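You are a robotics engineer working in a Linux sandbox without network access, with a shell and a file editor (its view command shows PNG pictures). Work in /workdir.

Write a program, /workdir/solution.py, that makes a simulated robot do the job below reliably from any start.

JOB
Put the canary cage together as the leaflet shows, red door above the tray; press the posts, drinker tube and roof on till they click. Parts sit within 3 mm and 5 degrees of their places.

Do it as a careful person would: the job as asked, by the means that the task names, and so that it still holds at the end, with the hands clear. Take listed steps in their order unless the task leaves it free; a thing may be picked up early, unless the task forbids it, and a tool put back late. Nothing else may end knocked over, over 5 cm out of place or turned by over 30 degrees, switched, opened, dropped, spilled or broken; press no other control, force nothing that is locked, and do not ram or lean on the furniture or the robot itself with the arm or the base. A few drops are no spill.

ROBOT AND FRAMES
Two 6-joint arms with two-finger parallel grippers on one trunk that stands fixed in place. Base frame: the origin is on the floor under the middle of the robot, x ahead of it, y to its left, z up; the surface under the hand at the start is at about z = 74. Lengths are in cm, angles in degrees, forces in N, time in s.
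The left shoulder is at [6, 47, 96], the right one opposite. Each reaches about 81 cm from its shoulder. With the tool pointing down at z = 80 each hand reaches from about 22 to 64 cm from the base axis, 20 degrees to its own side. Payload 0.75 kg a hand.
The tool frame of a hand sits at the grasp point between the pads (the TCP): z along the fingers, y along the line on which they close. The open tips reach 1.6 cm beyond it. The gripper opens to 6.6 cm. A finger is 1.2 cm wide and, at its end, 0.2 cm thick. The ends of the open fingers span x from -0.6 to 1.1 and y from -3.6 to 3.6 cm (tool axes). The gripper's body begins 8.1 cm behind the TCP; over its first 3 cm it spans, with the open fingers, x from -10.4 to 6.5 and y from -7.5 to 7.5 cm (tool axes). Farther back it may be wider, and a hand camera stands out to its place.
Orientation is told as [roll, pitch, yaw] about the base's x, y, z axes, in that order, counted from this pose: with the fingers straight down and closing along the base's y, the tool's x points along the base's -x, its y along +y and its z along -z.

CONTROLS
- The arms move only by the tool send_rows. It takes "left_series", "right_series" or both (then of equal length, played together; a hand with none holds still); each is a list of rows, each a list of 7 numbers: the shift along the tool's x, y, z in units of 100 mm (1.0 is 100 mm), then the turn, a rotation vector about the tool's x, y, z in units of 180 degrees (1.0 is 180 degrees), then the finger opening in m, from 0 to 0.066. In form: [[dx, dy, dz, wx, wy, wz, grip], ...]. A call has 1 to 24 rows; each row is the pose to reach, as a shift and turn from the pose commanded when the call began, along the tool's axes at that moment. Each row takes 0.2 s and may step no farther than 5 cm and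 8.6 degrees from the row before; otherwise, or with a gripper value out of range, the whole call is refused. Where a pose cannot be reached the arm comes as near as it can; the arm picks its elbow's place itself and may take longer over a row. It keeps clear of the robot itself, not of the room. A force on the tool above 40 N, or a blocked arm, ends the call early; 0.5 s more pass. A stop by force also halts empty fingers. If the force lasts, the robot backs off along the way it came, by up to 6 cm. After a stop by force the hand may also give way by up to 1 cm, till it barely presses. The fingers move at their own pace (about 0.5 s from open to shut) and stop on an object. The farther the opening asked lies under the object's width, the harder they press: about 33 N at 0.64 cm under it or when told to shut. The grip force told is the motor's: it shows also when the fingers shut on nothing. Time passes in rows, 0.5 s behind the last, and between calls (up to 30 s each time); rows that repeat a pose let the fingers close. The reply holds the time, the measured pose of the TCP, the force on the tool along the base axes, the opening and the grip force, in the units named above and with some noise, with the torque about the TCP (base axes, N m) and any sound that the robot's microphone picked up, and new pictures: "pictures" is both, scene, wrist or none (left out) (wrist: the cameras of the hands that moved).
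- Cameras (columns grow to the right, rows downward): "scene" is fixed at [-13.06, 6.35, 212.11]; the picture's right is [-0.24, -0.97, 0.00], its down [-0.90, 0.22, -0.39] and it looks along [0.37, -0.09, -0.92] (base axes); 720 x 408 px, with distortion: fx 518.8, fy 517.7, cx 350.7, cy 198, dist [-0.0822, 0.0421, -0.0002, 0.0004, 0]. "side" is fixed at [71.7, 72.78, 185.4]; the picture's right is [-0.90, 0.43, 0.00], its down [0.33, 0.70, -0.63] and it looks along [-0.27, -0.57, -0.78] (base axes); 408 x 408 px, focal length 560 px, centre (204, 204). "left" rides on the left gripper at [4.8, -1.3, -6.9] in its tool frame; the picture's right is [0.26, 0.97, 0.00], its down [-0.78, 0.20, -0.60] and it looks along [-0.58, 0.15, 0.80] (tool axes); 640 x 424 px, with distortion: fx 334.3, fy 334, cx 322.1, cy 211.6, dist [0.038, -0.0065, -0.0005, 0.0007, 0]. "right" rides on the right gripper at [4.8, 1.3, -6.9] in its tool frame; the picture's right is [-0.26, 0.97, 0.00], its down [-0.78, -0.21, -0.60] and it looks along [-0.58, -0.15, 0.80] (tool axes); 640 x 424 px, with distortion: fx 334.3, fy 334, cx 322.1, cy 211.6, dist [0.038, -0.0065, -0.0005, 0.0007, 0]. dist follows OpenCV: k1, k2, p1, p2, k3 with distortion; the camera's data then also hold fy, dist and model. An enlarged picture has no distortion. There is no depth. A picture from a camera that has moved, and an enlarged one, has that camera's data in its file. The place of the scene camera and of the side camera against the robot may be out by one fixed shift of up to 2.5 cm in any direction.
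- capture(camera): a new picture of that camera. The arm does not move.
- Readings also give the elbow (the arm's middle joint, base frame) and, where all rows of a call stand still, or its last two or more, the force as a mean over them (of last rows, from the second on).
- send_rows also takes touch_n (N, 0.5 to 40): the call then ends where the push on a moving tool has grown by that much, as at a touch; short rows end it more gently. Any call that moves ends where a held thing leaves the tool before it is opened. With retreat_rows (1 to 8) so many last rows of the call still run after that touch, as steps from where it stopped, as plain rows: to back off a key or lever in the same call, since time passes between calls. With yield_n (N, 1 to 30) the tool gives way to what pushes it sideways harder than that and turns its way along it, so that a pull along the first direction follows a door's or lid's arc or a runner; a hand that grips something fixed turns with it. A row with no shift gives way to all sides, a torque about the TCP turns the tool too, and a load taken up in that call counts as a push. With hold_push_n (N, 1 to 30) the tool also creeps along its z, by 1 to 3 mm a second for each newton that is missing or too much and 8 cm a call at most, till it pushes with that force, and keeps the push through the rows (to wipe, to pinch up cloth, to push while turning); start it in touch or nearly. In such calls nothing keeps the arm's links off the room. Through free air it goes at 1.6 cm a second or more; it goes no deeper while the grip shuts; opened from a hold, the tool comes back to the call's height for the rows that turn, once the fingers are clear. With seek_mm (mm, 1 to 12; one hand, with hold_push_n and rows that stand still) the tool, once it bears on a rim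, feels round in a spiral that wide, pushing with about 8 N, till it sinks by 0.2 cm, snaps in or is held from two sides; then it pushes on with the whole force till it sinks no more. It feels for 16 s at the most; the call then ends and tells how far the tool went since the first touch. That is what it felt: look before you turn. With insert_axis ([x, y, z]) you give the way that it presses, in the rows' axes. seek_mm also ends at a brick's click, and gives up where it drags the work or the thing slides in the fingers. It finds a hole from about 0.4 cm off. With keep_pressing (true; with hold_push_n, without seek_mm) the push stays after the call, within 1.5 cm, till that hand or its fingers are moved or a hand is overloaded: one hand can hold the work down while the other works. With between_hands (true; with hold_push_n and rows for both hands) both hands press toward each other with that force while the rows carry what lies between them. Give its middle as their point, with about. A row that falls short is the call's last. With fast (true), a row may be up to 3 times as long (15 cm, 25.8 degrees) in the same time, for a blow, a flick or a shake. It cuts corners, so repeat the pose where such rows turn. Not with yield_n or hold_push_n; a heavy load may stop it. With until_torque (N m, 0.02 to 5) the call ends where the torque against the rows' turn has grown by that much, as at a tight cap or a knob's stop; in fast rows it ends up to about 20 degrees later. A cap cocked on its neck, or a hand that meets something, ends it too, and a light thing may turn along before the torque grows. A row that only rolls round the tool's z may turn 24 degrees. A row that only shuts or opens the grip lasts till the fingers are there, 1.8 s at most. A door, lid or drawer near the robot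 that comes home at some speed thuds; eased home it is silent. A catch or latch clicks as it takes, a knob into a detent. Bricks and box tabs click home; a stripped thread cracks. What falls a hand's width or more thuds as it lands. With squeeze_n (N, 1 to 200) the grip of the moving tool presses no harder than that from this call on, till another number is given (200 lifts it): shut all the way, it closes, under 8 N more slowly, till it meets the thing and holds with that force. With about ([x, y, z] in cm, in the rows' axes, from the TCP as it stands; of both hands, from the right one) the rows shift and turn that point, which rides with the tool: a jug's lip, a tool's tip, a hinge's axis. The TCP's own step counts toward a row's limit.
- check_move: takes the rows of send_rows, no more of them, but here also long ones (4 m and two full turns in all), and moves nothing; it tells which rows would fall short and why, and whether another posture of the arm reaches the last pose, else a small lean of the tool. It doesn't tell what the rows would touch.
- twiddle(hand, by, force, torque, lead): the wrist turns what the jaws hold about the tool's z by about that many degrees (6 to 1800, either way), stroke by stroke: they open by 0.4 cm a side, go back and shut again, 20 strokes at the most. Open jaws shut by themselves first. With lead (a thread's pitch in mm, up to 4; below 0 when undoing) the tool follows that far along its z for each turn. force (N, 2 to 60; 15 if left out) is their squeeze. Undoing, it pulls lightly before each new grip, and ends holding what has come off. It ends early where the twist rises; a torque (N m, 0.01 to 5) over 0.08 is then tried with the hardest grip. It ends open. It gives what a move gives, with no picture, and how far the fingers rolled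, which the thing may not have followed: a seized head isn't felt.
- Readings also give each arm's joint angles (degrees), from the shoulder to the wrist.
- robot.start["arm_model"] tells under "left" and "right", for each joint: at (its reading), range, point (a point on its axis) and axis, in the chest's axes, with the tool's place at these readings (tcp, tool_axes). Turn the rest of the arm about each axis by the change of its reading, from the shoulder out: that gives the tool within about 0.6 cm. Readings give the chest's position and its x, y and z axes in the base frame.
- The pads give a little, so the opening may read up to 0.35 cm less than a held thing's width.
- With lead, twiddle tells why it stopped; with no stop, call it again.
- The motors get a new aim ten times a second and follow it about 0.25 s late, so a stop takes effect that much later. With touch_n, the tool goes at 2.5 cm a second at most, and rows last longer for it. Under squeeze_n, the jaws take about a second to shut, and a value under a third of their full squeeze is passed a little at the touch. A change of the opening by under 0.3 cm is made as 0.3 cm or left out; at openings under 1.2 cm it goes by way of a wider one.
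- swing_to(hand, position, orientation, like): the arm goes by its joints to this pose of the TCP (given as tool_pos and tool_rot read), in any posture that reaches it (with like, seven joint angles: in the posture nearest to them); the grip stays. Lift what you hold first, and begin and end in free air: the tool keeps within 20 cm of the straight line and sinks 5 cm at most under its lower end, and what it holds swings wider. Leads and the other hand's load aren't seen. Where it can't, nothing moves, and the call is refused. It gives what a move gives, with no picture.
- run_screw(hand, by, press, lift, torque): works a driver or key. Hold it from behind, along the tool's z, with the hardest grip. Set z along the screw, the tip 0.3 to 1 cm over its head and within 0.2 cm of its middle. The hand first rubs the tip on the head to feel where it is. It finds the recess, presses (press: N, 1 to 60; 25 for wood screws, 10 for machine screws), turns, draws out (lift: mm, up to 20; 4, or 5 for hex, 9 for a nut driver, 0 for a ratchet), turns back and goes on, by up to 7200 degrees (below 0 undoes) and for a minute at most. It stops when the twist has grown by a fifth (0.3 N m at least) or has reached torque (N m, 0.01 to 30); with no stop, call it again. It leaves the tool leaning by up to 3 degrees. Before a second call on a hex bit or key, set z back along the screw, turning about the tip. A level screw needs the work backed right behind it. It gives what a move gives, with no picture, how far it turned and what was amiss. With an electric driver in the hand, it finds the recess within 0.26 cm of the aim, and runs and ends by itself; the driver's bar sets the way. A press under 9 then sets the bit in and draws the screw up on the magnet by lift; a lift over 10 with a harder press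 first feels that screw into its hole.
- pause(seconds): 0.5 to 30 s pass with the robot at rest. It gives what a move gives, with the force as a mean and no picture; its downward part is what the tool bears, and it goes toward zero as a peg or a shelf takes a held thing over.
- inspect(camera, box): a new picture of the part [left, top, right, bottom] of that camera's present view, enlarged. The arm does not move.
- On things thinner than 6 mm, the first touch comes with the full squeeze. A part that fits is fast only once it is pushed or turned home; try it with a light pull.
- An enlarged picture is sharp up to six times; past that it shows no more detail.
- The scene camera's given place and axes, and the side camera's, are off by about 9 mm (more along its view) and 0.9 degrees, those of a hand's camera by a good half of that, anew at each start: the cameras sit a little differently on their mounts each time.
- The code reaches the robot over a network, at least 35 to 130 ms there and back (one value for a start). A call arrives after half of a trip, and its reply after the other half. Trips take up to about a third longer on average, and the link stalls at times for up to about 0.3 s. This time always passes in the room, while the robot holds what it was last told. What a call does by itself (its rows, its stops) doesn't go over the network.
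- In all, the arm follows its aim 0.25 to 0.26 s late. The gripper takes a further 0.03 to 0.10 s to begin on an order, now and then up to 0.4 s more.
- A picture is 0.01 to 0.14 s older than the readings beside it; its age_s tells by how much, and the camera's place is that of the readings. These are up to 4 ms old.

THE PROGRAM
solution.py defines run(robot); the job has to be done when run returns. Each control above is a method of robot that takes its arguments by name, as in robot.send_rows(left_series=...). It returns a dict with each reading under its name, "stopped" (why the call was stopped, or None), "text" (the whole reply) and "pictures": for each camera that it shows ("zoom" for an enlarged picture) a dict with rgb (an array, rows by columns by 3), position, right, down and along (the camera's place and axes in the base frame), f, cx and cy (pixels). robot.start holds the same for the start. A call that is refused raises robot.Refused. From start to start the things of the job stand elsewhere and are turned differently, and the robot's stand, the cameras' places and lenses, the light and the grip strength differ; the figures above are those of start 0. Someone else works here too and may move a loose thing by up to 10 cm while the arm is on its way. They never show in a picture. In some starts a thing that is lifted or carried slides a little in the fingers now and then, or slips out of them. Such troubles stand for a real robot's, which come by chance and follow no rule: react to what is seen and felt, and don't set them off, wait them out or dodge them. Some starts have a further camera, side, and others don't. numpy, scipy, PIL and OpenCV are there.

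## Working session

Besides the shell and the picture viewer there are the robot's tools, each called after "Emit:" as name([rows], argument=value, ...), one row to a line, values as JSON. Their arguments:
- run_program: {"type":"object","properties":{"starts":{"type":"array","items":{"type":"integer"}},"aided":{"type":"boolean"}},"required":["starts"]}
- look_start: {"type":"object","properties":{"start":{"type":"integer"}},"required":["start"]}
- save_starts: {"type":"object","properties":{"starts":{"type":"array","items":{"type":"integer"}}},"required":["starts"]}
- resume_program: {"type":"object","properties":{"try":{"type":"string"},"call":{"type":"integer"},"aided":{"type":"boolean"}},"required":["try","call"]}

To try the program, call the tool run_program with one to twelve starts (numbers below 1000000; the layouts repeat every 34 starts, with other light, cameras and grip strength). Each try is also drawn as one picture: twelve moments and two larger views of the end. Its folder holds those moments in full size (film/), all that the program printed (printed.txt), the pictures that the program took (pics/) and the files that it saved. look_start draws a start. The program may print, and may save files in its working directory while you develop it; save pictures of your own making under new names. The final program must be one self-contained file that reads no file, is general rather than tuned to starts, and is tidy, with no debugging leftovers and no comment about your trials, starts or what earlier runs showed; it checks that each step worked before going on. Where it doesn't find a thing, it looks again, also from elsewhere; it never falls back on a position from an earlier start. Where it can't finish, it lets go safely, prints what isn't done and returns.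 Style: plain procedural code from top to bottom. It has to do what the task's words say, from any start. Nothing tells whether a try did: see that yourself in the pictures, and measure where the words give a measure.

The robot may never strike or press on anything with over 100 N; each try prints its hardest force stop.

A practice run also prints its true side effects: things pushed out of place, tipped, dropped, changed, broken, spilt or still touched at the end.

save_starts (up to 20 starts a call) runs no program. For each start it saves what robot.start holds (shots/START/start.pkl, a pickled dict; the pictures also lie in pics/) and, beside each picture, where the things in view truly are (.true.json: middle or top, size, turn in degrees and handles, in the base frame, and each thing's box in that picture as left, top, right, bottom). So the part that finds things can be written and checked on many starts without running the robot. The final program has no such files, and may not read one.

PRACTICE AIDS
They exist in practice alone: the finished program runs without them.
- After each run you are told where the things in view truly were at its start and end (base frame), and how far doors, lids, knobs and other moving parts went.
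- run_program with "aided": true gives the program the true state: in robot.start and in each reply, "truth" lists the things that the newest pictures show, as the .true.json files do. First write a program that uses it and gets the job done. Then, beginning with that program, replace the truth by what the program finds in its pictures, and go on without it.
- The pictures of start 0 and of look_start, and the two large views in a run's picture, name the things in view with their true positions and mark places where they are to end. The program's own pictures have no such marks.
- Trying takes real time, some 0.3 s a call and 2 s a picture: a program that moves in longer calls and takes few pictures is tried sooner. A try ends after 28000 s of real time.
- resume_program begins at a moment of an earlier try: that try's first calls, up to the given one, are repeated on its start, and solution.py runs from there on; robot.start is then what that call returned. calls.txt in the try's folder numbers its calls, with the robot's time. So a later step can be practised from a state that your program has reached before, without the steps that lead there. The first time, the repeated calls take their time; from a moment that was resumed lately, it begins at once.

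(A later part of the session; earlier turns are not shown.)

```bash
cd /workdir/dev; cat lg.sh; cat dv.py | head -120; W=170 ./lg.sh 027_start1 "tray site" "sight|settle|votes|wider" | head -80
```

```text
#!/bin/bash
# lg.sh run from-regex [exclude]
d=$(ls -d /workdir/runs/$1* | head -1)
awk -v p="$2" '$0~p{f=1} f' $d/out.txt | grep -vE "^    [a-z{~^]|^    +[~^]|Traceback|votes|${3:-zzzz}" | sed -E 's/np\.(float64|int64)\(([^)]*)\)/\2/g; s/([0-9]\.[0-9]{2})[0-9]+/\1/g; s/ +/ /g; s/ camera//; s/File "\/workdir\/dev\/(src\/)?//' | cut -c1-${W:-170}
"""dev helpers on top of the source parts"""
import sys,glob,pickle,json,time,os
sys.path.insert(0,'/workdir/dev')
import numpy as np
DEV=dict(n=0,truth=None,show=True,shots=[])
def log(*a): print(('%6.1f'%DEV.get('t',0)),*a)
def show(pic,name,shape,pose,others,share):
    if not DEV['show']: return
    DEV['n']+=1;os.makedirs('ov',exist_ok=True)
    im=overlay(pic,[(shape,pose)],others);cv2.putText(im,'%s %.2f t%.0f'%(name,share,DEV.get('t',0)),(3,im.shape[0]-6),0,.5,(0,0,255),1)
    cv2.imwrite('ov/%03d.jpg'%DEV['n'],im)
for _f in sorted(glob.glob('/workdir/dev/src/[a-z]_*.py')):
    exec(compile(open(_f).read(),_f,'exec'),globals())
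np.set_printoptions(precision=2,suppress=True,linewidth=170)
_note=note
def note(reply):
    DEV['t']=reply.get('t',DEV.get('t',0))
    if reply.get('truth'): DEV['truth']=reply['truth']
    DEV['reply']=reply
    return _note(reply)
def overlay(pic,bodies,others=(),sc=1.0,crop=None,gain=1):
    im=np.clip(pic['rgb'][:,:,::-1]*gain,0,255).astype('u1').copy()
    if sc!=1: im=cv2.resize(im,None,fx=sc,fy=sc,interpolation=cv2.INTER_CUBIC)
    for k,(shape,pose) in enumerate(bodies):
        m=edge_marks(pic,shape,pose,list(others)+[b for j,b in enumerate(bodies) if j!=k],most=1500)
        if not len(m['own']): continue
        px=(project(pic,apply(pose,m['point']))+.5)*sc
        for (u,v),s,c in zip(px,m['same'],m['own']):
            cv2.circle(im,(int(u),int(v)),0 if sc<1.5 else 1,(255,0,255) if s.all() else (0,255,255) if c not in(YELLOW,WHITE,WOOD) else (255,0,0),-1)
    if crop is not None: im=im[int(crop[1]*sc):int(crop[3]*sc),int(crop[0]*sc):int(crop[2]*sc)]
    return im
def sheet(ims,cols,name='/workdir/dev/o.png',labels=None):
    H=max(i.shape[0] for i in ims);W=max(i.shape[1] for i in ims)
    ims=[cv2.copyMakeBorder(i,0,H-i.shape[0],0,W-i.shape[1],0) for i in ims]
    for k,i in enumerate(ims): cv2.putText(i,str(labels[k] if labels else k),(3,14),0,0.5,(0,0,255),1)
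    while len(ims)%cols: ims.append(np.zeros_like(ims[0]))
    cv2.imwrite(name,np.vstack([np.hstack(ims[r:r+cols]) for r in range(0,len(ims),cols)]))
def truth_pose(t,z=None):
    return shift(t['centre'][0],t['centre'][1],t['foot_top_z'][0] if z is None else z)@turn('z',t['yaw'])
def record(camera,focus,radius,tag):
    "a picture kept with the camera's believed pose"
    pic=take_picture(camera,focus,radius);shot=next(iter(DEV['reply']['pictures'].values()))
    DEV['shots'].append(dict(tag=tag,shot=shot,eye=pose_of(camera+' camera'),truth=DEV['truth'],tools={h:pose_of(h) for h in HANDS},widths={h:arms[h]['width'] for h in HANDS}))
    return pic
def fit_dims(build,dims,free,views,pose,spans=(6,4,3,3),cov=None,sig=0.3,eye=(0.06,0.15)):
    """views: [pic, pose of the thing's parent in the camera, extra dims]; fits dims and one pose, and a small error for each view"""
    dims=dict(dims);d0=dict(dims);prior=pose.copy();cov=spread(.5,3) if cov is None else cov;n=len(free)
    loc=[np.eye(4) for v in views]
    for span in spans:
        cache={}
        def get(extra):
            k=tuple(sorted(extra.items()))
            if k not in cache:
                sh=build({**dims,**extra});D=[]
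                for f in free:
                    a=build({**dims,**extra,f:dims[f]+0.002})
                    key=lambda s:np.c_[s['point'],s['na']*3,s['nb']*3]
                    key2=lambda s:np.c_[s['point'],s['nb']*3,s['na']*3]
                    tr=cKDTree(np.vstack([key(a),key2(a)]));dd,ii=tr.query(key(sh));ii%=len(a['point'])
                    d=(a['point'][ii]-sh['point']);d-=sh['along']*np.sum(d*sh['along'],1)[:,None];d[norm(d,axis=1)>0.02]=0
                    D.append(d/0.002)
                cache[k]=sh,D
            return cache[k]
        N=n+6+6*len(views);rows=[];shares=[]
        for i,(pic,par,ex) in enumerate(views):
            sh,D=get(ex);P=par@pose@loc[i]
            m=edge_marks(pic,sh,P,ex.get('others',()) if 0 else pic.get('others',()),most=1000)
            if len(m['own'])<10: shares.append(0);continue
            px,J=slopes(pic,P,m);where,suit=edge_finds(pic,m,px,span)
            A=np.zeros((len(J),N));A[:,n:n+6]=J;A[:,n+6+6*i:n+12+6*i]=J
            for k,d in enumerate(D): A[:,k]=np.sum(J[:,:3]*d[m['index']],1)
            rows.append((A,where,suit,mark_weights(pic,P,m)*8));shares.append((suit*np.exp(-.5*(where/1.5)**2)).max(1).mean())
        A,where,suit,w=(np.concatenate(r) for r in zip(*rows))
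        from scipy.linalg import block_diag
        W=block_diag(np.eye(n)/sig**2,inv(cov),*[inv(spread(*eye))]*len(views))
        off=np.r_[[dims[k]-d0[k] for k in free],untwist(inv(prior)@pose),np.concatenate([untwist(l) for l in loc])];x=np.zeros(N)
        for width in np.geomspace(span/2,max(1,span/4),6):
            miss=where-(A@x)[:,None];vote=suit*np.exp(-.5*(miss/width)**2);vote/=vote.sum(1,keepdims=True)+.15
            H=(A.T*w*vote.sum(1))@A+W;x+=np.linalg.solve(H,A.T@(w*(vote*miss).sum(1))-W@(off+x))
        for k,s in zip(free,x): dims[k]+=s
        pose=pose@twist(x[n:n+6]);loc=[l@twist(x[n+6+6*i:n+12+6*i]) for i,l in enumerate(loc)]
    print(' '.join(f'{k}={dims[k]:.3f}({s:.3f})' for k,s in zip(free,np.sqrt(np.diag(inv(H))))),'shares',np.round(shares,2))
    return dims,pose,[v[1]@pose@l for v,l in zip(views,loc)]
NAMES={'cage base':'base','dirt tray':'tray','floor grille':'grille','seed feeder':'feeder','drinker foot':'foot','corner post':'post'}
def errors(truth,only=None):
    "belief against truth: bbox centres and yaw"
    out=[]
    for t in truth:
        k=NAMES.get(t['name'],t['name']);c=[n for n in things if kind_of(n)==k]
        if only and k not in only: continue
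        if not c: out.append(k+' MISSING');continue
        e={n:apply(pose_of(n),(0,0,2.3) if n=='base' else middle_of(SHAPES[kind_of(n)]))-t['centre'] for n in c};n=min(e,key=lambda n:norm(e[n]))
        out.append('%s %.1f,%.1f,%.1f/%.0f'%(n[:4],*e[n],wrap(yaw_of(pose_of(n))-t['yaw'],{'post':90,'grille':180,'cuttlebone':180,'perch':180,'end panel':180}.get(k,360))))
    return ' '.join(out)
def dump(f='state.pkl'):
    th={n:{**t,'shape':bool(t['shape'])} for n,t in things.items()}
    pickle.dump(dict(things=th,arms=arms,state={k:v for k,v in vars(state).items() if k!='robot'},truth=DEV['truth']),open(f,'wb'))
def restore(f,robot=None):
    D=pickle.load(open(f,'rb'));things.clear();arms.clear();arms.update(D['arms']);vars(state).update(D['state']);state.robot=robot;DEV['truth']=D['truth']
    SHAPES['base']=base_shape()
    if 'seated' not in D['state']:
        state.seated={n:t['pose'] for n,t in D['things'].items() if t['parent']=='base'}
        for n,p in state.seated.items():
            k=kind_of(n)
            if k=='post' or 'panel' in k: state.seated[n]=min([s@w for s in SEATS[k] for w in twins_of(k)],key=lambda q:sum(gap(p,q)));D['things'][n]['shape']=False
    for n,p in state.seated.items():
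        if kind_of(n)=='post' or 'panel' in n: SHAPES['base']=combine(SHAPES['base'],SHAPES[kind_of(n)],p)
    things.update({n:{**t,'shape':SHAPES[kind_of(n)] if t['shape'] else None} for n,t in D['things'].items()})
_take_picture=take_picture
def take_picture(camera,focus=None,radius=None):
    pic=_take_picture(camera,focus,radius)
    if DEV['show']:
        os.makedirs('st',exist_ok=True);shot=dict(next(iter(DEV['reply']['pictures'].values())))
        shot['rgb']=cv2.imencode('.jpg',shot['rgb'],[cv2.IMWRITE_JPEG_QUALITY,97,cv2.IMWRITE_JPEG_SAMPLING_FACTOR,cv2.IMWRITE_JPEG_SAMPLING_FACTOR_444])[1]
        state.shot=shot,camera;dump('st/%07.1f.pkl'%DEV['t']);del state.shot
    return pic
def replay(run,t):
    "state and picture nearest to time t"
    F=glob.glob(f'/workdir/runs/{run}*/st/*.pkl');restore(min(F,key=lambda f:abs(float(os.path.basename(f)[:-4])-t)))
    shot,camera=state.shot;DEV['show']=False
 87.7 STEP 1 tray site
 87.7 tray site cost 5.33
 87.7 tray site [ 44.98 -12.67 73.98] -93.57 cage site [34. -2. 74.] -90.0
 87.7 plan foot {'cost': 3.52, 'hand': 'left', 'hold': 0.4, 'stop': array([35.6, 26.9, 74. ]), 'new hold': 0.2}
 131.2 measure foot doubt 0.22 {'foot': [True]}
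 138.3 grip left foot width 2.84 of 3.00 off [-0. -0.02 -0.03 -0.04 -0.03 -0.11]
 139.5 plan foot {'cost': 3.15, 'hand': 'left', 'hold': 0.0, 'stop': array([35.6, 26.9, 74. ]), 'new hold': 0.2}
 152.9 plan tube {'cost': 5.89, 'hand': 'right', 'hold': 0.8, 'stop': array([ 49.3, -56.5, 75.4]), 'new hold': 0.6}
 166.2 measure tube doubt 0.18 {'tube': [True]}
 171.0 grip right tube width 2.61 of 2.78 off [ 0.12 0.04 -0.04 -0.2 0.1 -0.03]
 172.3 plan tube {'cost': 5.24, 'hand': 'right', 'hold': 0.0, 'stop': array([ 33. , -49.1, 75.4]), 'new hold': 0.6}
 186.2 == checkpoint s2 cpu 100
 186.2 errors base -0.3,0.5,-0.0/1 tray -0.6,0.3,0.0/0 gril -0.1,0.3,0.0/0 door -0.7,0.6,0.0/0 clip -0.6,0.6,-0.0/0 end -0.7,0.5,0.1/0 end -0.6,0.5,0.1/0 perc -0.1,0.3,-0
 186.2 STEP 2 grille
 186.2 plan grille {'cost': 0.46, 'hand': 'right', 'hold': 0.5, 'route': 0}
 192.1 measure grille doubt 0.14 {'grille': []}
 195.6 grip right grille width 0.49 of 0.56 off [-0. 0.08 -0. -0.08 0.19 0.2 ]
 196.8 plan grille {'cost': 0.0, 'hand': 'right', 'hold': 0.0, 'route': 0}
 196.8 == checkpoint held grille cpu 101
 204.9 measure grille doubt 0.09 {'grille': [True], 'base': [True]}
 208.0 lead [-0.42 -0.46 4.23] miss [0.12 0.12 0.03] force [0.9 1.6 2.3] width 0.49 ERR [-0.11 0.12 -0.06] tilt 10
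 211.6 lead [0.7 0.66 1.58] miss [-0.21 -0.18 -0.1 ] force [-1.7 -0.1 1.5] width 0.49 ERR [ 0.4 0.43 -0.04] tilt 9
 214.2 lead [ 0.49 0.48 -0.1 ] miss [-0.04 -0.1 0.13] force [6.3 4.9 0.8] width 0.49 ERR [ 0.55 0.38 -0.07] tilt 1
 217.1 measure grille doubt 0.12 {'grille': [True, True], 'base': [False, True]}
 217.1 seated? grille [True, True] off 0.17 [-0.1 -0. -0.09 -0.32 -0.1 -0.12] ERR [-0. 0.01 -0.09] tilt 0
 217.1 == checkpoint s3 cpu 108
 217.1 errors base -0.1,0.6,-0.0/0 tray -0.6,0.5,0.0/0 gril -0.1,0.6,-0.1/0 door -0.6,0.8,0.0/1 clip -0.5,0.8,-0.0/1 end -0.6,0.7,0.0/1 end -0.5,0.7,0.1/1 perc 0.1,0.5,-0
 217.1 STEP 3 tray
 217.1 plan tray {'cost': 4.80, 'hand': 'left', 'hold': 3.1, 'route': 0}
 228.7 measure tray doubt 0.12 {'tray': [True]}
 233.7 grip left tray width 0.20 of 0.30 off [ 0.13 -0.07 -0.02 0.12 0.21 -0.13]
 234.9 plan tray {'cost': 1.50, 'hand': 'left', 'hold': 0.0, 'route': 0}
 234.9 == checkpoint held tray cpu 111
 246.3 lead [ 0. -13.6 0.9] miss [-0.09 0.12 -0.02] force [-3.6 9.1 1. ] width 0.2 ERR [ 0.27 0.07 -0.08] tilt 0
 246.3 measure tray doubt 0.07 {'tray': [True, True], 'base': [True, True]}
 250.1 lead [ 0. -13.1 0.17] miss [-0.01 0.05 -0.03] force [-3.8 8.4 0.5] width 0.2 ERR [ 0.26 -0. 0.06] tilt 0
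 251.9 lead [ 0. -11. 0.15] miss [ 0.06 -0.05 -0.06] force [-6.7 9.3 1.9] width 0.2 ERR [ 0.25 -0.02 0.03] tilt 0
 253.6 lead [ 0. -8.2 -0.15] miss [ 0.15 -0.17 0.27] force [-6.3 10.3 2.4] width 0.2 ERR [ 0.19 -0.05 0.06] tilt 0
 268.6 measure base doubt 0.27 {'base': [True]}
 274.8 pushed tray [-0.21 -0.49 -0.08] [-6.2 -3.5 1.6]
 277.2 measure tray doubt 0.11 {'tray': [True], 'base': [True]}
 277.2 seated? tray [True] off 3.25 [ 0.15 -3.18 -0.05 0.06 -0.48 0.4 ] ERR [ 0.11 0.03 -0.11] tilt 0
 296.4 measure tray doubt 0.07 {'tray': [True, False, True, True], 'base': [True, True, True, True]}
 296.4 seated? tray [True, False, True, True] off 3.40 [ 0.11 -3.22 0.12 0.78 -0.27 0.98] ERR [ 0.07 -0.01 0.06] tilt 0
 296.4 == checkpoint trouble cpu 126
tray: the tray is not in its place; trying again
 311.8 spot scene foot []
 315.0 spot left foot []
 316.5 spot left foot []
 318.9 spot left foot []
 321.6 spot left foot []
 324.0 spot left foot []
 326.7 spot left foot []
 328.9 spot left foot []
 332.1 spot right foot []
 334.3 spot right foot []
 337.0 spot right foot []
 339.8 spot right foot []
 339.8 == checkpoint trouble cpu 132
tray: the foot was not found; trying again
 354.1 spot scene foot []
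 357.3 spot left foot []
 359.2 spot left foot []
 361.4 spot left foot []
 364.2 spot left foot []
 366.6 spot left foot []
 369.3 spot left foot []
 371.6 spot left foot []
 374.7 spot right foot []
 376.7 spot right foot []
 379.7 spot right foot []
 382.4 spot right foot []
 382.4 == checkpoint trouble cpu 137
tray: the foot was not found; trying again
 397.1 spot scene foot []
 400.2 spot left foot []
 401.7 spot left foot []
 405.8 spot left foot []
 408.5 spot left foot []
 411.9 spot left foot []
```

```bash
cd /workdir/dev; cat ovs.py; ls ../runs/027_start1; ls ../runs/027_start1/film; grep -n "foot" ../runs/027_start1/out.txt | head -30 | cut -c1-220
```

```text
"ovs.py run pattern [cols] [scale]: overlays of the sights whose log line matches"
import sys,re,glob,cv2,numpy as np
ims=[]
for run in sys.argv[1].split(','):
    d=glob.glob(f'/workdir/runs/{run}*')[0];L=[l for l in open(d+'/out.txt') if ' sight ' in l]
    for k,l in enumerate(L):
        t=float(l.split()[0]);lo,hi=(map(float,sys.argv[5].split('-')) if len(sys.argv)>5 else (0,1e9))
        if re.search(sys.argv[2],l) and lo<=t<=hi:
            im=cv2.imread(f'{d}/ov/{k+1:03d}.jpg');im=cv2.copyMakeBorder(im,0,424-im.shape[0],0,0,0);w=im.shape[1];im=np.hstack([im[:,w//2-270:w//2+270]]);cv2.putText(im,' '.join(l.split()[:7]).replace('sight','').replace('camera','').replace('share',''),(3,16),0,.6,(0,0,255),2);ims.append(im)
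cols=int(sys.argv[3]) if len(sys.argv)>3 else 3;sc=float(sys.argv[4]) if len(sys.argv)>4 else 1
ims=ims[:12];print(len(ims))
while len(ims)%cols: ims.append(0*ims[0])
o=np.vstack([np.hstack(ims[r:r+cols]) for r in range(0,len(ims),cols)]);cv2.imwrite('/workdir/dev/o.png',cv2.resize(o,None,fx=sc,fy=sc,interpolation=cv2.INTER_AREA))
calls.txt
cp
fail.pkl
film
film.png
out.txt
ov
pics
printed.txt
solution.py
st
00_0s.png
01_24s.png
02_48s.png
03_75s.png
04_95s.png
05_165s.png
06_203s.png
07_254s.png
08_296s.png
09_354s.png
10_397s.png
11_472s.png
19:  14.7 spot scene foot [0.6]
20:  14.7   sight scene camera foot: share 0.59 d2 0.1 [ 0.01  0.02 -0.2  -0.07  0.04  0.22]
39:  87.7 errors base -0.5,0.3,-0.0/0 tray -0.7,0.3,-0.0/-0 gril -0.4,0.2,0.0/0 door -0.7,0.5,0.0/0 clip -0.6,0.5,-0.0/0 end  -0.7,0.4,0.1/0 end  -0.7,0.4,0.1/0 perc -0.4,0.2,-0.0/1 perc -0.4,0.3,-0.0/1 cutt -0.3,0.2,0.0
45:  87.7   sight scene camera foot: share 0.64 d2 0.3 [-0.03 -0.03 -0.19 -0.02 -0.03 -0.11]
52:  87.7 plan foot {'cost': np.float64(3.52969599479218), 'hand': 'left', 'hold': 0.4, 'stop': array([35.6, 26.9, 74. ]), 'new hold': 0.2}
53: 129.4   sight left camera foot: share 0.70 d2 1.6 [-0.22  0.17 -0.08  0.27  0.12  0.3 ]
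54: 131.2   sight left camera foot: share 0.73 d2 0.9 [ 0.04  0.03 -0.09 -0.01 -0.05 -0.18]
55: 131.2 measure foot doubt 0.229 {'foot': [True]}
60: 138.3 grip left foot width 2.84 of 3.00 off [-0.   -0.02 -0.03 -0.04 -0.03 -0.11]
61: 139.5   sight left camera foot: share 0.54 d2 0.2 [-0.01  0.05  0.04  0.38  0.16 -0.24]
62: 139.5 plan foot {'cost': np.float64(3.1585188134605056), 'hand': 'left', 'hold': 0.0, 'stop': array([35.6, 26.9, 74. ]), 'new hold': 0.2}
63: 152.9   sight left camera foot: share 0.53 d2 4.6 [ 0.03 -0.03  0.32  0.24 -0.15  4.05]
79: 186.2 errors base -0.3,0.5,-0.0/1 tray -0.6,0.3,0.0/0 gril -0.1,0.3,0.0/0 door -0.7,0.6,0.0/0 clip -0.6,0.6,-0.0/0 end  -0.7,0.5,0.1/0 end  -0.6,0.5,0.1/0 perc -0.1,0.3,-0.0/1 perc -0.1,0.4,-0.0/1 cutt 0.1,0.2,0.0/-2
118: 217.1 errors base -0.1,0.6,-0.0/0 tray -0.6,0.5,0.0/0 gril -0.1,0.6,-0.1/0 door -0.6,0.8,0.0/1 clip -0.5,0.8,-0.0/1 end  -0.6,0.7,0.0/1 end  -0.5,0.7,0.1/1 perc 0.1,0.5,-0.0/1 perc 0.1,0.5,-0.0/1 cutt 0.3,0.4,0.0/-1
181: 304.2   wider foot: share 0.00 -> 0.00 d2 0
182: 304.2   sight scene camera foot: share 0.00 d2 0.0 [-0.    0.   -0.    0.   -0.    0.01]
183: 304.2   wider foot: share 0.00 -> 0.00 d2 0
184: 304.2   sight scene camera foot: share 0.00 d2 0.0 [ 0.    0.01 -0.    0.   -0.   -0.  ]
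185: 311.8 spot scene foot []
186: 315.0 spot left foot []
187: 316.5 spot left foot []
188: 318.9 spot left foot []
189: 321.6 spot left foot []
190: 324.0 spot left foot []
191: 326.7 spot left foot []
192: 328.9 spot left foot []
193: 332.1 spot right foot []
194: 334.3 spot right foot []
195: 337.0 spot right foot []
196: 339.8 spot right foot []
```

View /workdir/runs/027_start1/film.png

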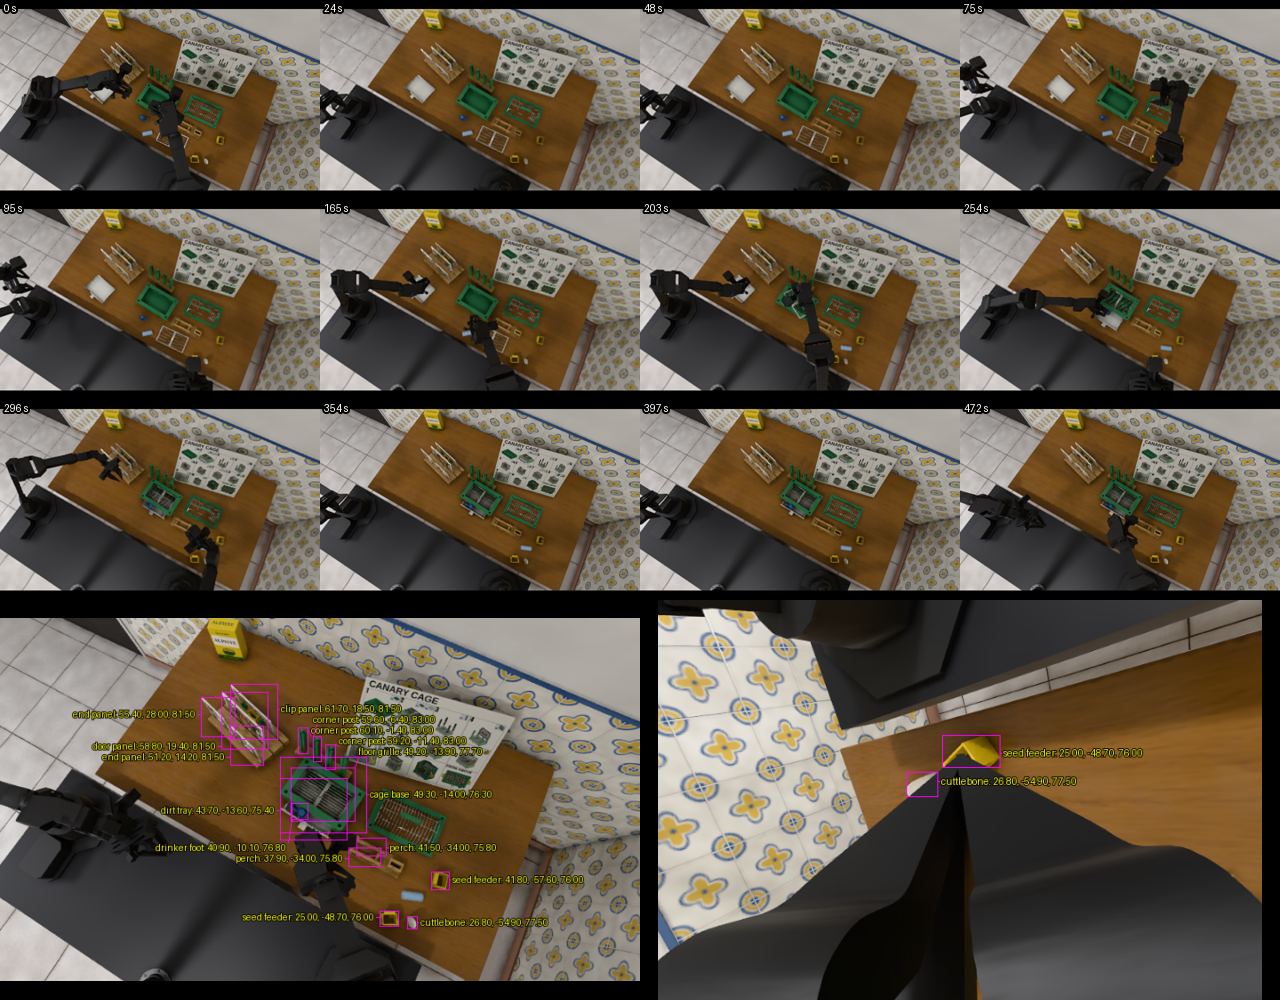

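```bash
cd /workdir/dev; W=150 ./lg.sh 027_start22 "STEP 0" "sight|settle|votes|wider|errors" | head -75
```

```text
 0.0 STEP 0 ready
 13.8 spot scene base [0.86]
 13.8 spot scene roof [0.79]
 13.8 spot scene post rack []
 13.8 spot scene tray [0.73]
 13.8 spot scene panel rack [0.6]
 13.8 spot scene grille [0.64]
 13.8 spot scene feeder 1 [0.76]
 13.8 spot scene feeder 2 [0.71]
 13.8 spot scene foot [0.58]
 13.8 spot scene perch rack [0.65]
 13.8 spot scene tube [0.39, 0.39, 0.25, 0.24]
 13.8 spot scene cuttlebone [0.79]
 93.3 spot scene post rack []
 96.8 spot right post rack []
 99.7 spot right post rack []
 102.9 spot left post rack []
 105.6 spot left post rack []
 108.2 spot left post rack []
 111.3 spot right post rack []
 113.9 spot right post rack [0.32]
 121.0 spot left post rack [0.25]
 127.2 spot left post rack [0.32]
 132.6 spot left post rack []
 132.6 == checkpoint trouble cpu 59
ready: the post rack was not found; trying again
 150.0 spot scene base [0.86]
 150.0 spot scene roof [0.79]
 150.0 spot scene post rack []
 150.0 spot scene tray [0.78]
 150.0 spot scene panel rack [0.6]
 150.0 spot scene grille [0.65]
 150.0 spot scene feeder 1 [0.76]
 150.0 spot scene feeder 2 [0.73]
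 150.0 spot scene foot [0.58]
 150.0 spot scene perch rack [0.66]
 150.0 spot scene tube [0.4, 0.38, 0.38, 0.3]
 150.0 spot scene cuttlebone [0.78]
 223.2 spot scene post rack []
 226.6 spot right post rack []
 229.4 spot right post rack []
 231.8 spot left post rack []
 233.8 spot left post rack []
 236.0 spot left post rack []
 239.1 spot right post rack []
 241.4 spot right post rack [0.31]
 247.7 spot left post rack [0.48]
 247.7 == checkpoint s1 cpu 114
 247.7 STEP 1 tray site
 247.7 tray site cost 6.51
 247.7 tray site [36. 0. 74.] 180.0 cage site [34. 4. 74.] -90.0
 247.7 plan base {'cost': 0.35, 'hand': 'left', 'hold': 0.3, 'route': 0}
 279.9 measure base doubt 0.18 {'base': [True]}
 284.2 grip left base width 2.17 of 2.20 off [-0.08 -0. 0.05 0.24 0.22 0.01]
 285.4 plan base {'cost': 0.0, 'hand': 'left', 'hold': 0.0, 'route': 0}
 296.5 == checkpoint s2 cpu 138
 296.5 STEP 2 grille
 296.5 plan grille {'cost': 0.62, 'hand': 'right', 'hold': 0.6, 'route': 1}
 303.6 measure grille doubt 0.14 {'grille': [True]}
 306.8 grip right grille width 0.49 of 0.56 off [-0.01 -0.04 0.06 0.27 -0.02 -0.06]
 308.2 plan grille {'cost': 0.0, 'hand': 'right', 'hold': 0.0, 'route': 1}
 308.2 == checkpoint held grille cpu 140
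 332.4 measure grille doubt 0.14 {'grille': [True, True, True, True, True], 'base': [False, False, False, False, False]}
 332.4 == checkpoint trouble cpu 149
grille: the base is not where it was; trying again
 338.5 plan grille {'cost': 0.0, 'hand': 'right', 'hold': 0.0, 'route': 3}
 338.5 == checkpoint held grille cpu 150
 349.4 measure grille doubt 0.10 {'grille': [True, True, True, True], 'base': [False, True, True, True]}
 351.0 lead [0.42 0.46 4.23] miss [ 0.29 -0.16 -0.38] force [ 5.6 6.8 -3.2] width 0.49 ERR [ 0.01 -0.1 0.07] tilt 6
 355.4 lead [-0.7 -0.66 1.58] miss [-0.02 -0.03 0.09] force [-4.8 -6. 0.8] width 0.49 ERR [-0.52 -0.3 0. ] tilt 6
 358.0 lead [-0.72 -0.69 -0.1 ] miss [-0.07 -0.01 0.13] force [ 3.7 4.6 -1. ] width 0.49 ERR [-0.69 -0.51 0.04] tilt 12
 360.6 measure grille doubt 0.12 {'grille': [True], 'base': [True]}
 360.6 seated? grille [True] off 0.17 [-0.12 -0.1 0.03 -0.3 -0.08 0.1 ] ERR [-0.02 -0. 0.02] tilt 12
 360.6 == checkpoint s3 cpu 158
 360.6 STEP 3 tray
```

View /workdir/runs/027_start22/film.png

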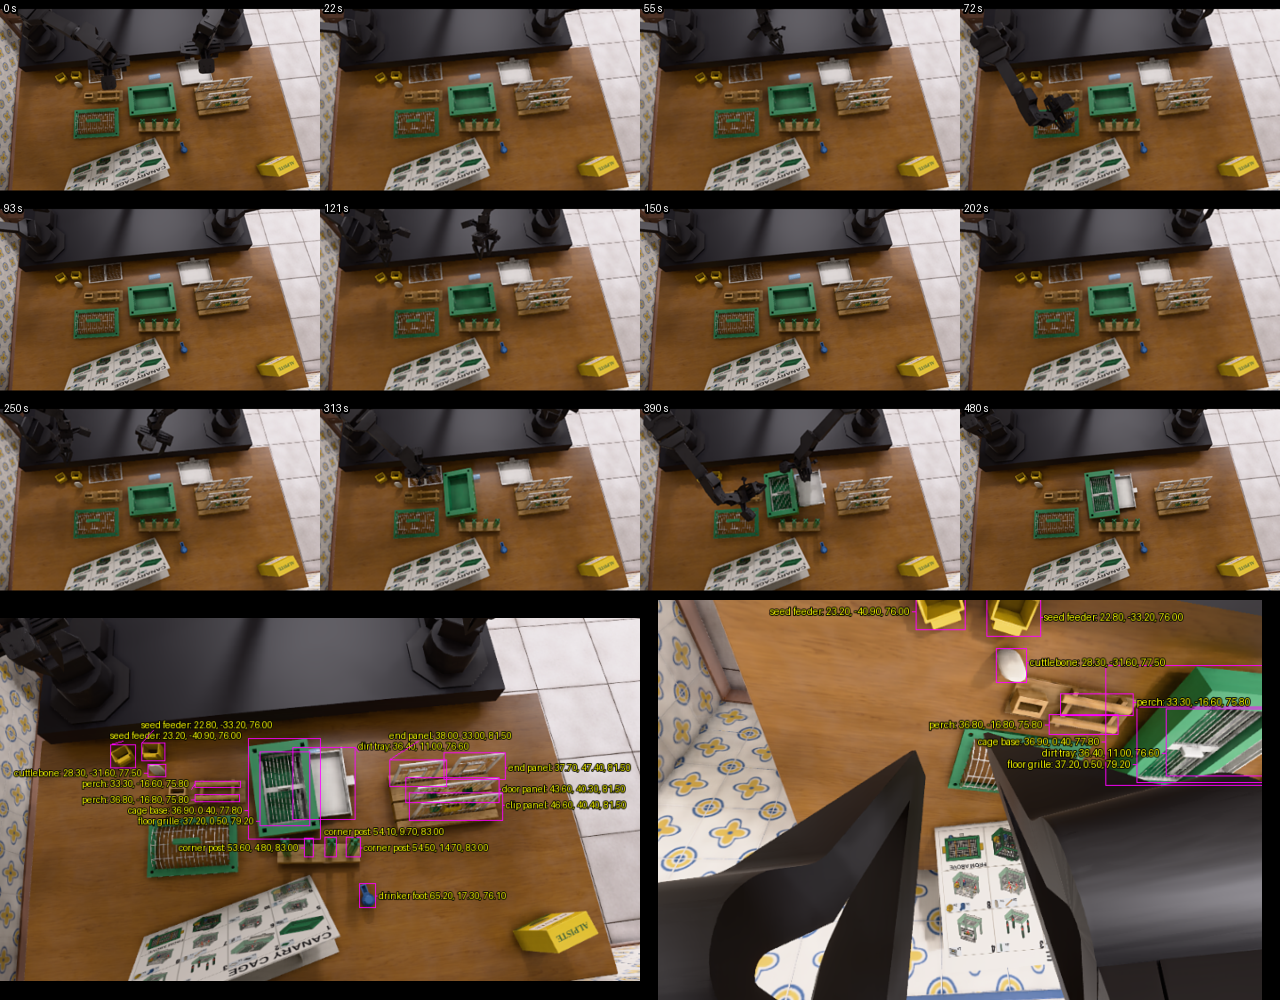

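```bash
cd /workdir/dev; sed -n 120,200p dv.py; cat src/c_vision.py; ls ../runs/027_start22/st | head -30; ls ../runs/027_start22/pics | head
```

```text
    shot,camera=state.shot;DEV['show']=False
    return {**prepare({**shot,'rgb':cv2.imdecode(shot['rgb'],1)}),'camera':camera+' camera'}
def checkpoint(tag):
    os.makedirs('cp',exist_ok=True);r={'t':DEV['t']};state.key=np.r_[r['t'],np.degrees(0),arms['left']['read'],arms['right']['read']]
    dump('cp/%07.1f_%s.pkl'%(r['t'],tag.replace(' ','')));log('== checkpoint',tag,'cpu %.0f'%time.process_time())
def resume(robot):
    t=robot.start['t'];F=[f for f in glob.glob('/workdir/runs/*/cp/*.pkl') if abs(float(os.path.basename(f).split('_')[0])-t)<1.5]
    def d(f):
        k=pickle.load(open(f,'rb'))['state']['key'];return abs(k[0]-t)+sum(np.abs(k[2+6*i:8+6*i]-solve_joints(h,read_tool(robot.start,h))).max() for i,h in enumerate(HANDS))
    f=min(F,key=d);restore(f,robot);log('resumed',f,d(f));note(robot.start)
def dev_run(robot,until=99):
    import traceback
    sys.stdout=open('out.txt','w',buffering=1)
    if robot.start['t']>0.01: resume(robot)
    else: begin(robot);state.done=0
    try:
        while state.done<min(until,len(STEPS)):
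            log('STEP',state.done,STEPS[state.done]);do_step(STEPS[state.done]);state.done+=1;checkpoint('s%d'%state.done)
            if DEV['truth']: log('errors',errors(DEV['truth']))
    except Exception:
        traceback.print_exc(file=sys.stdout);dump('fail.pkl')
def true_error(name):
    "belief minus truth of a part's middle against the base, in the base's axes"
    tr=DEV['reply'].get('truth') or DEV['truth'] or []
    b=[t for t in tr if t['name']=='cage base'];c=[t for t in tr if NAMES.get(t['name'],t['name']).replace('drinker ','').replace('cage ','')==kind_of(name)]
    if not b or not c: return ''
    B=pose_of('base');mine=centre_of(name)-apply(B,(0,0,2.3));t=min(c,key=lambda t:norm(mine-np.subtract(t['centre'],b[0]['centre'])));e=mine-np.subtract(t['centre'],b[0]['centre'])
    return 'ERR '+str(e@B[:3,:3])+' tilt %d'%t['tilt']

# ---------------------------------------------------------------- pictures

def ramp(value, low, high):
    return np.clip((value - low) / (high - low), 0, 1)


def told_pose(shot):
    axes = np.array([shot["right"], shot["down"], shot["along"]]).T
    return frame(Rotation.from_matrix(axes).as_matrix(), shot["position"])


def lens_of(shot):
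    return {"f": np.array([shot["f"], shot.get("fy", shot["f"])]), "c": np.array([shot["cx"], shot["cy"]]) - 0.5,
            "dist": np.array(shot.get("dist", np.zeros(5)), float), "size": np.array(shot["rgb"].shape[1::-1])}


def prepare(shot):
    """A picture with its lens, and a map for each colour of the parts."""
    rgb = cv2.GaussianBlur(shot["rgb"].astype("f4"), (0, 0), 0.7)
    logs = np.log(rgb + 6)
    red, blue, light = logs[..., 0] - logs[..., 1], logs[..., 2] - logs[..., 1], rgb.max(2)
    tints = np.zeros((9,) + light.shape, "f4")
    tints[GREEN] = ramp(red, -0.12, -0.4) * ramp(blue, 0.1, -0.05)
    tints[WHITE] = ramp(blue, -0.45, -0.25) * ramp(np.abs(red), 0.3, 0.18) * ramp(light, 45, 80)
    tints[YELLOW] = np.maximum(ramp(blue + 2.2 * red, -0.15, -0.45) * ramp(red, 0.36, 0.26), ramp(blue + 3.3 * red, -0.1, -0.4))
    tints[YELLOW] *= ramp(red, -0.15, 0)
    tints[BLUE] = ramp(blue - red, 0.25, 0.6) * ramp(blue, 0, 0.15)
    tints[PALE] = np.maximum(ramp(blue - red, 0, 0.2) * ramp(blue, -0.12, 0) * ramp(light, 45, 80), 0.55 * tints[WHITE])
    tints[WOOD] = ramp(red, 0.06, 0.14) * ramp(blue, -0.2, -0.35) * ramp(light, 45, 80)
    tints[BLACK] = ramp(light, 75, 45) * ramp(rgb.max(2) - rgb.min(2), 28, 16)
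    tints[RED] = ramp(red, 0.6, 0.85)
    paler = 0.15 * logs[..., 1] - red
    sums = [cv2.GaussianBlur(part[::4, ::4], (0, 0), 10) for part in (tints[WOOD] * paler, tints[WOOD])]
    tints[PINE] = tints[WOOD] * ramp(paler - cv2.resize(sums[0] / (sums[1] + 1e-6), light.shape[::-1]), 0.02, 0.06)
    return {"rgb": rgb, "tints": tints, **lens_of(shot)}


def project(pic, points):
    """Pixels of points that are given in the camera's axes."""
    depth = np.maximum(points[..., 2], 1e-3)
    x, y = np.clip(points[..., 0] / depth, -1.6, 1.6), np.clip(points[..., 1] / depth, -1.6, 1.6)
    k1, k2, p1, p2, _ = pic["dist"]
    r = x * x + y * y
    grow = 1 + k1 * r + k2 * r * r
    bent = x * grow + 2 * p1 * x * y + p2 * (r + 2 * x * x), y * grow + p1 * (r + 2 * y * y) + 2 * p2 * x * y
    return np.stack(bent, -1) * pic["f"] + pic["c"]


def sample(image, pixels):
    pixels = pixels.astype("f4")
    return cv2.remap(image, pixels[..., 0], pixels[..., 1], cv2.INTER_LINEAR, borderMode=cv2.BORDER_REPLICATE)


def first_hit(bodies, rays):
    """Nearest meeting of a camera's rays with bodies, each a shape and its pose in the camera's axes."""
    reach, colour = np.full(len(rays), np.inf), np.full(len(rays), -1)
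    for shape, pose in bodies:
        local = rays @ pose[:3, :3]
        origin = -pose[:3, 3] @ pose[:3, :3]
        with np.errstate(divide="ignore", invalid="ignore"):
            ends = (np.array([shape["corners"].min(0), shape["corners"].max(0)])[:, None] - origin) / local
        near = np.nonzero(np.maximum(ends.min(0).max(1), 0) <= ends.max(0).min(1))[0]
        if len(near):
            r, c = cast(shape, origin, local[near])
            closer = r < reach[near]
            reach[near[closer]], colour[near[closer]] = r[closer], c[closer]
    return reach, colour


def edge_marks(pic, shape, pose, others=(), most=450):
    """The shape's edge points that the camera sees, with the colour expected on either side of each."""
    point = apply(pose, shape["point"])
    facing_a = np.sum(shape["na"] @ pose[:3, :3].T * point, 1) < 0
    facing_b = np.sum(shape["nb"] @ pose[:3, :3].T * point, 1) < 0
    sharp = np.sum(shape["na"] * shape["nb"], 1) < 0.8
    pixel = project(pic, point)
    shown = (facing_a != facing_b) | (sharp & (facing_a | shape["hollow"]))
    shown &= (point[:, 2] > 1) & (pixel > 4).all(1) & (pixel < pic["size"] - 5).all(1)
    index = np.nonzero(shown)[0]
    run = project(pic, point[index] + 0.01 * shape["along"][index] @ pose[:3, :3].T) - pixel[index]
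    length = norm(run, axis=1) * 100 * shape["length"][index] + 1e-9
    spacing = max(2.5, length.sum() / (2 * most))
    take = np.diff(np.floor(np.r_[0, np.cumsum(length)] / spacing)) > 0
    index, run = index[take], run[take]
    normal = np.c_[-run[:, 1], run[:, 0]] / (norm(run, axis=1)[:, None] + 1e-12)
    point, count = point[index], len(index)
    aside = np.c_[normal * 2 / pic["f"], np.zeros(count)] * point[:, 2:]
    rays = np.vstack([point, point - aside, point + aside])
    reach, colour = first_hit([(shape, pose), *others], rays)
    reach, colour = reach.reshape(3, count), colour.reshape(3, count)
    own = shape["colour"][index]
    slack = 1 - 0.03 / point[:, 2]
    clear = (reach[0] > slack) & (reach[1:] > 1 - np.where(colour[1:] == own, 1.3, 0.6) / point[:, 2]).all(0) & (colour[1:] == own).any(0)
    clear &= ~((colour[1:] == BLACK).any(0) & (own != BLACK))
    return {"index": index[clear], "point": shape["point"][index[clear]], "normal": normal[clear],
            "own": own[clear], "same": (colour[1:] == own).T[clear], "spacing": spacing}


def slopes(pic, pose, marks):
    """Pixels of the marks, and how far each moves across its edge for a small motion of the shape."""
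    point = apply(pose, marks["point"])
    x, y, z = point.T
    nx, ny = (marks["normal"] * pic["f"]).T
    push = np.c_[nx / z, ny / z, -(nx * x + ny * y) / z ** 2] @ pose[:3, :3]
    return project(pic, point), np.c_[push, np.cross(marks["point"], push)]


def tint_at(pic, own, pixels):
    value = np.zeros(pixels.shape[:2], "f4")
    for colour in np.unique(own):
        value[own == colour] = sample(pic["tints"][colour], pixels[own == colour])
    return value


def edge_finds(pic, marks, pixel, span):
    """Along each mark's normal: where edges lie (pixels from the mark) and how well each suits it."""
    steps = np.arange(-span - 3, span + 4.0)
    line = pixel[:, None] + steps[:, None] * marks["normal"][:, None]
    tangent = (marks["normal"][:, ::-1] * [1, -1])[:, None]
    rgb = sum(sample(pic["rgb"], line + k * tangent) for k in (-1.5, 0, 1.5)) / 3
    tint = tint_at(pic, marks["own"], line)
    change = norm(rgb[:, 2:] - rgb[:, :-2], axis=2)
    before, here, after = change[:, 1:-3], change[:, 2:-2], change[:, 3:-1]
    contrast = here / (norm(rgb[:, 3:-3], axis=2) + 40)
    suit = contrast ** 2 / (contrast ** 2 + 0.045 ** 2) * ((here >= before) & (here > after))
    for side, seen in enumerate(((tint[:, :-6] + tint[:, 1:-5]) / 2, (tint[:, 6:] + tint[:, 5:-1]) / 2)):
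        suit *= np.where(marks["same"][:, side:side + 1], np.minimum(0.02 + 1.4 * seen, 1), 1 - 0.8 * seen * (marks["own"] != WOOD)[:, None])
    nudge = 0.5 * (before - after) / np.minimum(before - 2 * here + after, -1e-6)
    return steps[3:-3] + np.clip(nudge, -0.5, 0.5), suit


def mark_weights(pic, pose, marks):
    """One over the variance of each mark's place in the picture. Neighbours err alike, so only so many count."""
    scale = pic["f"][0] / apply(pose, marks["point"])[:, 2]
    return min(0.25, 24 / len(scale)) / (0.5 ** 2 + (0.025 * scale) ** 2)


def refine(pic, shape, pose, prior, cov, others, spans=(7, 4, 3)):
    """Fits a shape's pose, in the camera's axes, to the edges in a picture.

    Gives the pose, the information that the picture holds on it, the share of its edges that were found, and their
    length in the picture."""
    weight = inv(cov)
    for span in spans:
        marks = edge_marks(pic, shape, pose, others)
        if len(marks["own"]) < 12:
            return pose, np.zeros((6, 6)), 0.0, 0.0
        pixel, slope = slopes(pic, pose, marks)
        where, suit = edge_finds(pic, marks, pixel, span)
        trust = mark_weights(pic, pose, marks)
        near = np.sqrt(1 + (0.03 * pic["f"][0] / apply(pose, marks["point"])[:, 2:]) ** 2)
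        off, move = untwist(inv(prior) @ pose), np.zeros(6)
        for width in np.geomspace(span / 2, max(0.7, span / 5), 8):
            miss = where - (slope @ move)[:, None]
            vote = suit * np.exp(-0.5 * (miss / np.maximum(width, 0.7 * near)) ** 2)
            vote /= vote.sum(1, keepdims=True) + 0.15
            info = (slope.T * trust * vote.sum(1)) @ slope
            move += np.linalg.solve(info + weight, slope.T @ (trust * (vote * miss).sum(1)) - weight @ (off + move))
        pose = pose @ twist(move)
    return pose, info, (suit * np.exp(-0.5 * (miss / near) ** 2)).max(1).mean(), marks["spacing"] * len(suit)


def blurred_tint(pic, colour, level):
    """A colour's map, blurred over 2 ** (level / 2) pixels."""
    maps = pic.setdefault("blurred", {})
    if (colour, level) not in maps:
        maps[colour, level] = cv2.GaussianBlur(pic["tints"][PINE if colour == WOOD else colour], (0, 0), 2 ** (level / 2))
    return maps[colour, level]


def scatter_search(pic, shape, pose, cov, others, count=2):
    """Draws poses from a covariance and narrows them down to those whose outline lies on its colour's rim.

    Gives a few such poses, each with a score."""
    marks = edge_marks(pic, shape, pose, others, most=140)
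    rim = marks["same"][:, 0] != marks["same"][:, 1]
    if rim.sum() < 8:
        return []
    root = np.linalg.cholesky(cov)
    point, own = marks["point"][rim], marks["own"][rim]
    inward = (marks["normal"][rim] * np.where(marks["same"][rim, :1], -1, 1))[:, None]
    pixel = project(pic, apply(pose, point))
    flow = np.stack([project(pic, apply(pose @ twist(0.01 * step), point)) - pixel for step in root.T], 1) * 100
    reach = np.sqrt(np.mean(np.sum(flow ** 2, (1, 2))))
    draws, size = np.vstack([np.zeros(6), 1.4 * state.random.normal(size=(700, 6))]), 1.0
    while True:
        level = int(np.clip(2 * np.log2(0.22 * size * reach + 1e-9), 0, 7))
        spots, depth, score = pixel[:, None] + draws @ flow, 1.2 * 2 ** (level / 2) * inward, 0
        for colour in np.unique(own):
            tint, mine = blurred_tint(pic, colour, level), own == colour
            score += (sample(tint, (spots + depth)[mine]) - sample(tint, (spots - depth)[mine])).sum(0) / len(own)
        order = np.argsort(-score * np.exp(-0.008 * np.sum(draws ** 2, 1)))
        best = []
        for k in order[:150]:
            if all(norm((draws[k] - draws[j]) @ flow, axis=1).mean() > max(2.5, 0.15 * size * reach) for j in best):
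                best.append(k)
            if len(best) == 8:
                break
        if size * reach < 3:
            return [(score[k], pose @ twist(root @ draws[k])) for k in best[:count]]
        size *= 0.55
        draws = np.vstack([draws[best], np.repeat(draws[best], 45, 0) + size * state.random.normal(size=(45 * len(best), 6))])
00013.8.pkl
00055.0.pkl
00060.4.pkl
00062.6.pkl
00071.5.pkl
00074.4.pkl
00078.0.pkl
00082.1.pkl
00093.3.pkl
00096.8.pkl
00099.7.pkl
00102.9.pkl
00105.6.pkl
00108.2.pkl
00111.3.pkl
00113.9.pkl
00121.0.pkl
00127.2.pkl
00132.6.pkl
00150.0.pkl
00191.0.pkl
00194.5.pkl
00196.8.pkl
00206.6.pkl
00210.8.pkl
00212.8.pkl
00223.2.pkl
00226.6.pkl
00229.4.pkl
00231.8.pkl
000_left.json
000_left.png
000_right.json
000_right.png
000_scene.json
000_scene.png
000_side.json
000_side.png
009_scene.json
009_scene.png
```

```bash
cd /workdir/dev; ls ../runs/027_start22/pics | head -40 | tr '\n' ' '; python - <<'E'
import cv2,numpy as np
d='/workdir/runs/027_start22/pics/'
import glob
F=sorted(glob.glob(d+'*_zoom.png'))[:2]+sorted(glob.glob(d+'009_scene.png'))
print(F)
ims=[cv2.imread(f) for f in F];print([i.shape for i in ims])
cv2.imwrite('o.png',np.vstack(ims))
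E
```

```text
000_left.json 000_left.png 000_right.json 000_right.png 000_scene.json 000_scene.png 000_side.json 000_side.png 009_scene.json 009_scene.png 010_zoom.json 010_zoom.png 011_zoom.json 011_zoom.png 012_zoom.json 012_zoom.png 013_zoom.json 013_zoom.png 014_zoom.json 014_zoom.png 016_zoom.json 016_zoom.png 018_zoom.json 018_zoom.png 019_zoom.json 019_zoom.png 020_zoom.json 020_zoom.png 022_zoom.json 022_zoom.png 023_zoom.json 023_zoom.png 024_zoom.json 024_zoom.png 026_zoom.json 026_zoom.png 027_zoom.json 027_zoom.png 028_zoom.json 028_zoom.png ['/workdir/runs/027_start22/pics/010_zoom.png', '/workdir/runs/027_start22/pics/011_zoom.png', '/workdir/runs/027_start22/pics/009_scene.png']
[(411, 720, 3), (411, 720, 3), (408, 720, 3)]
```

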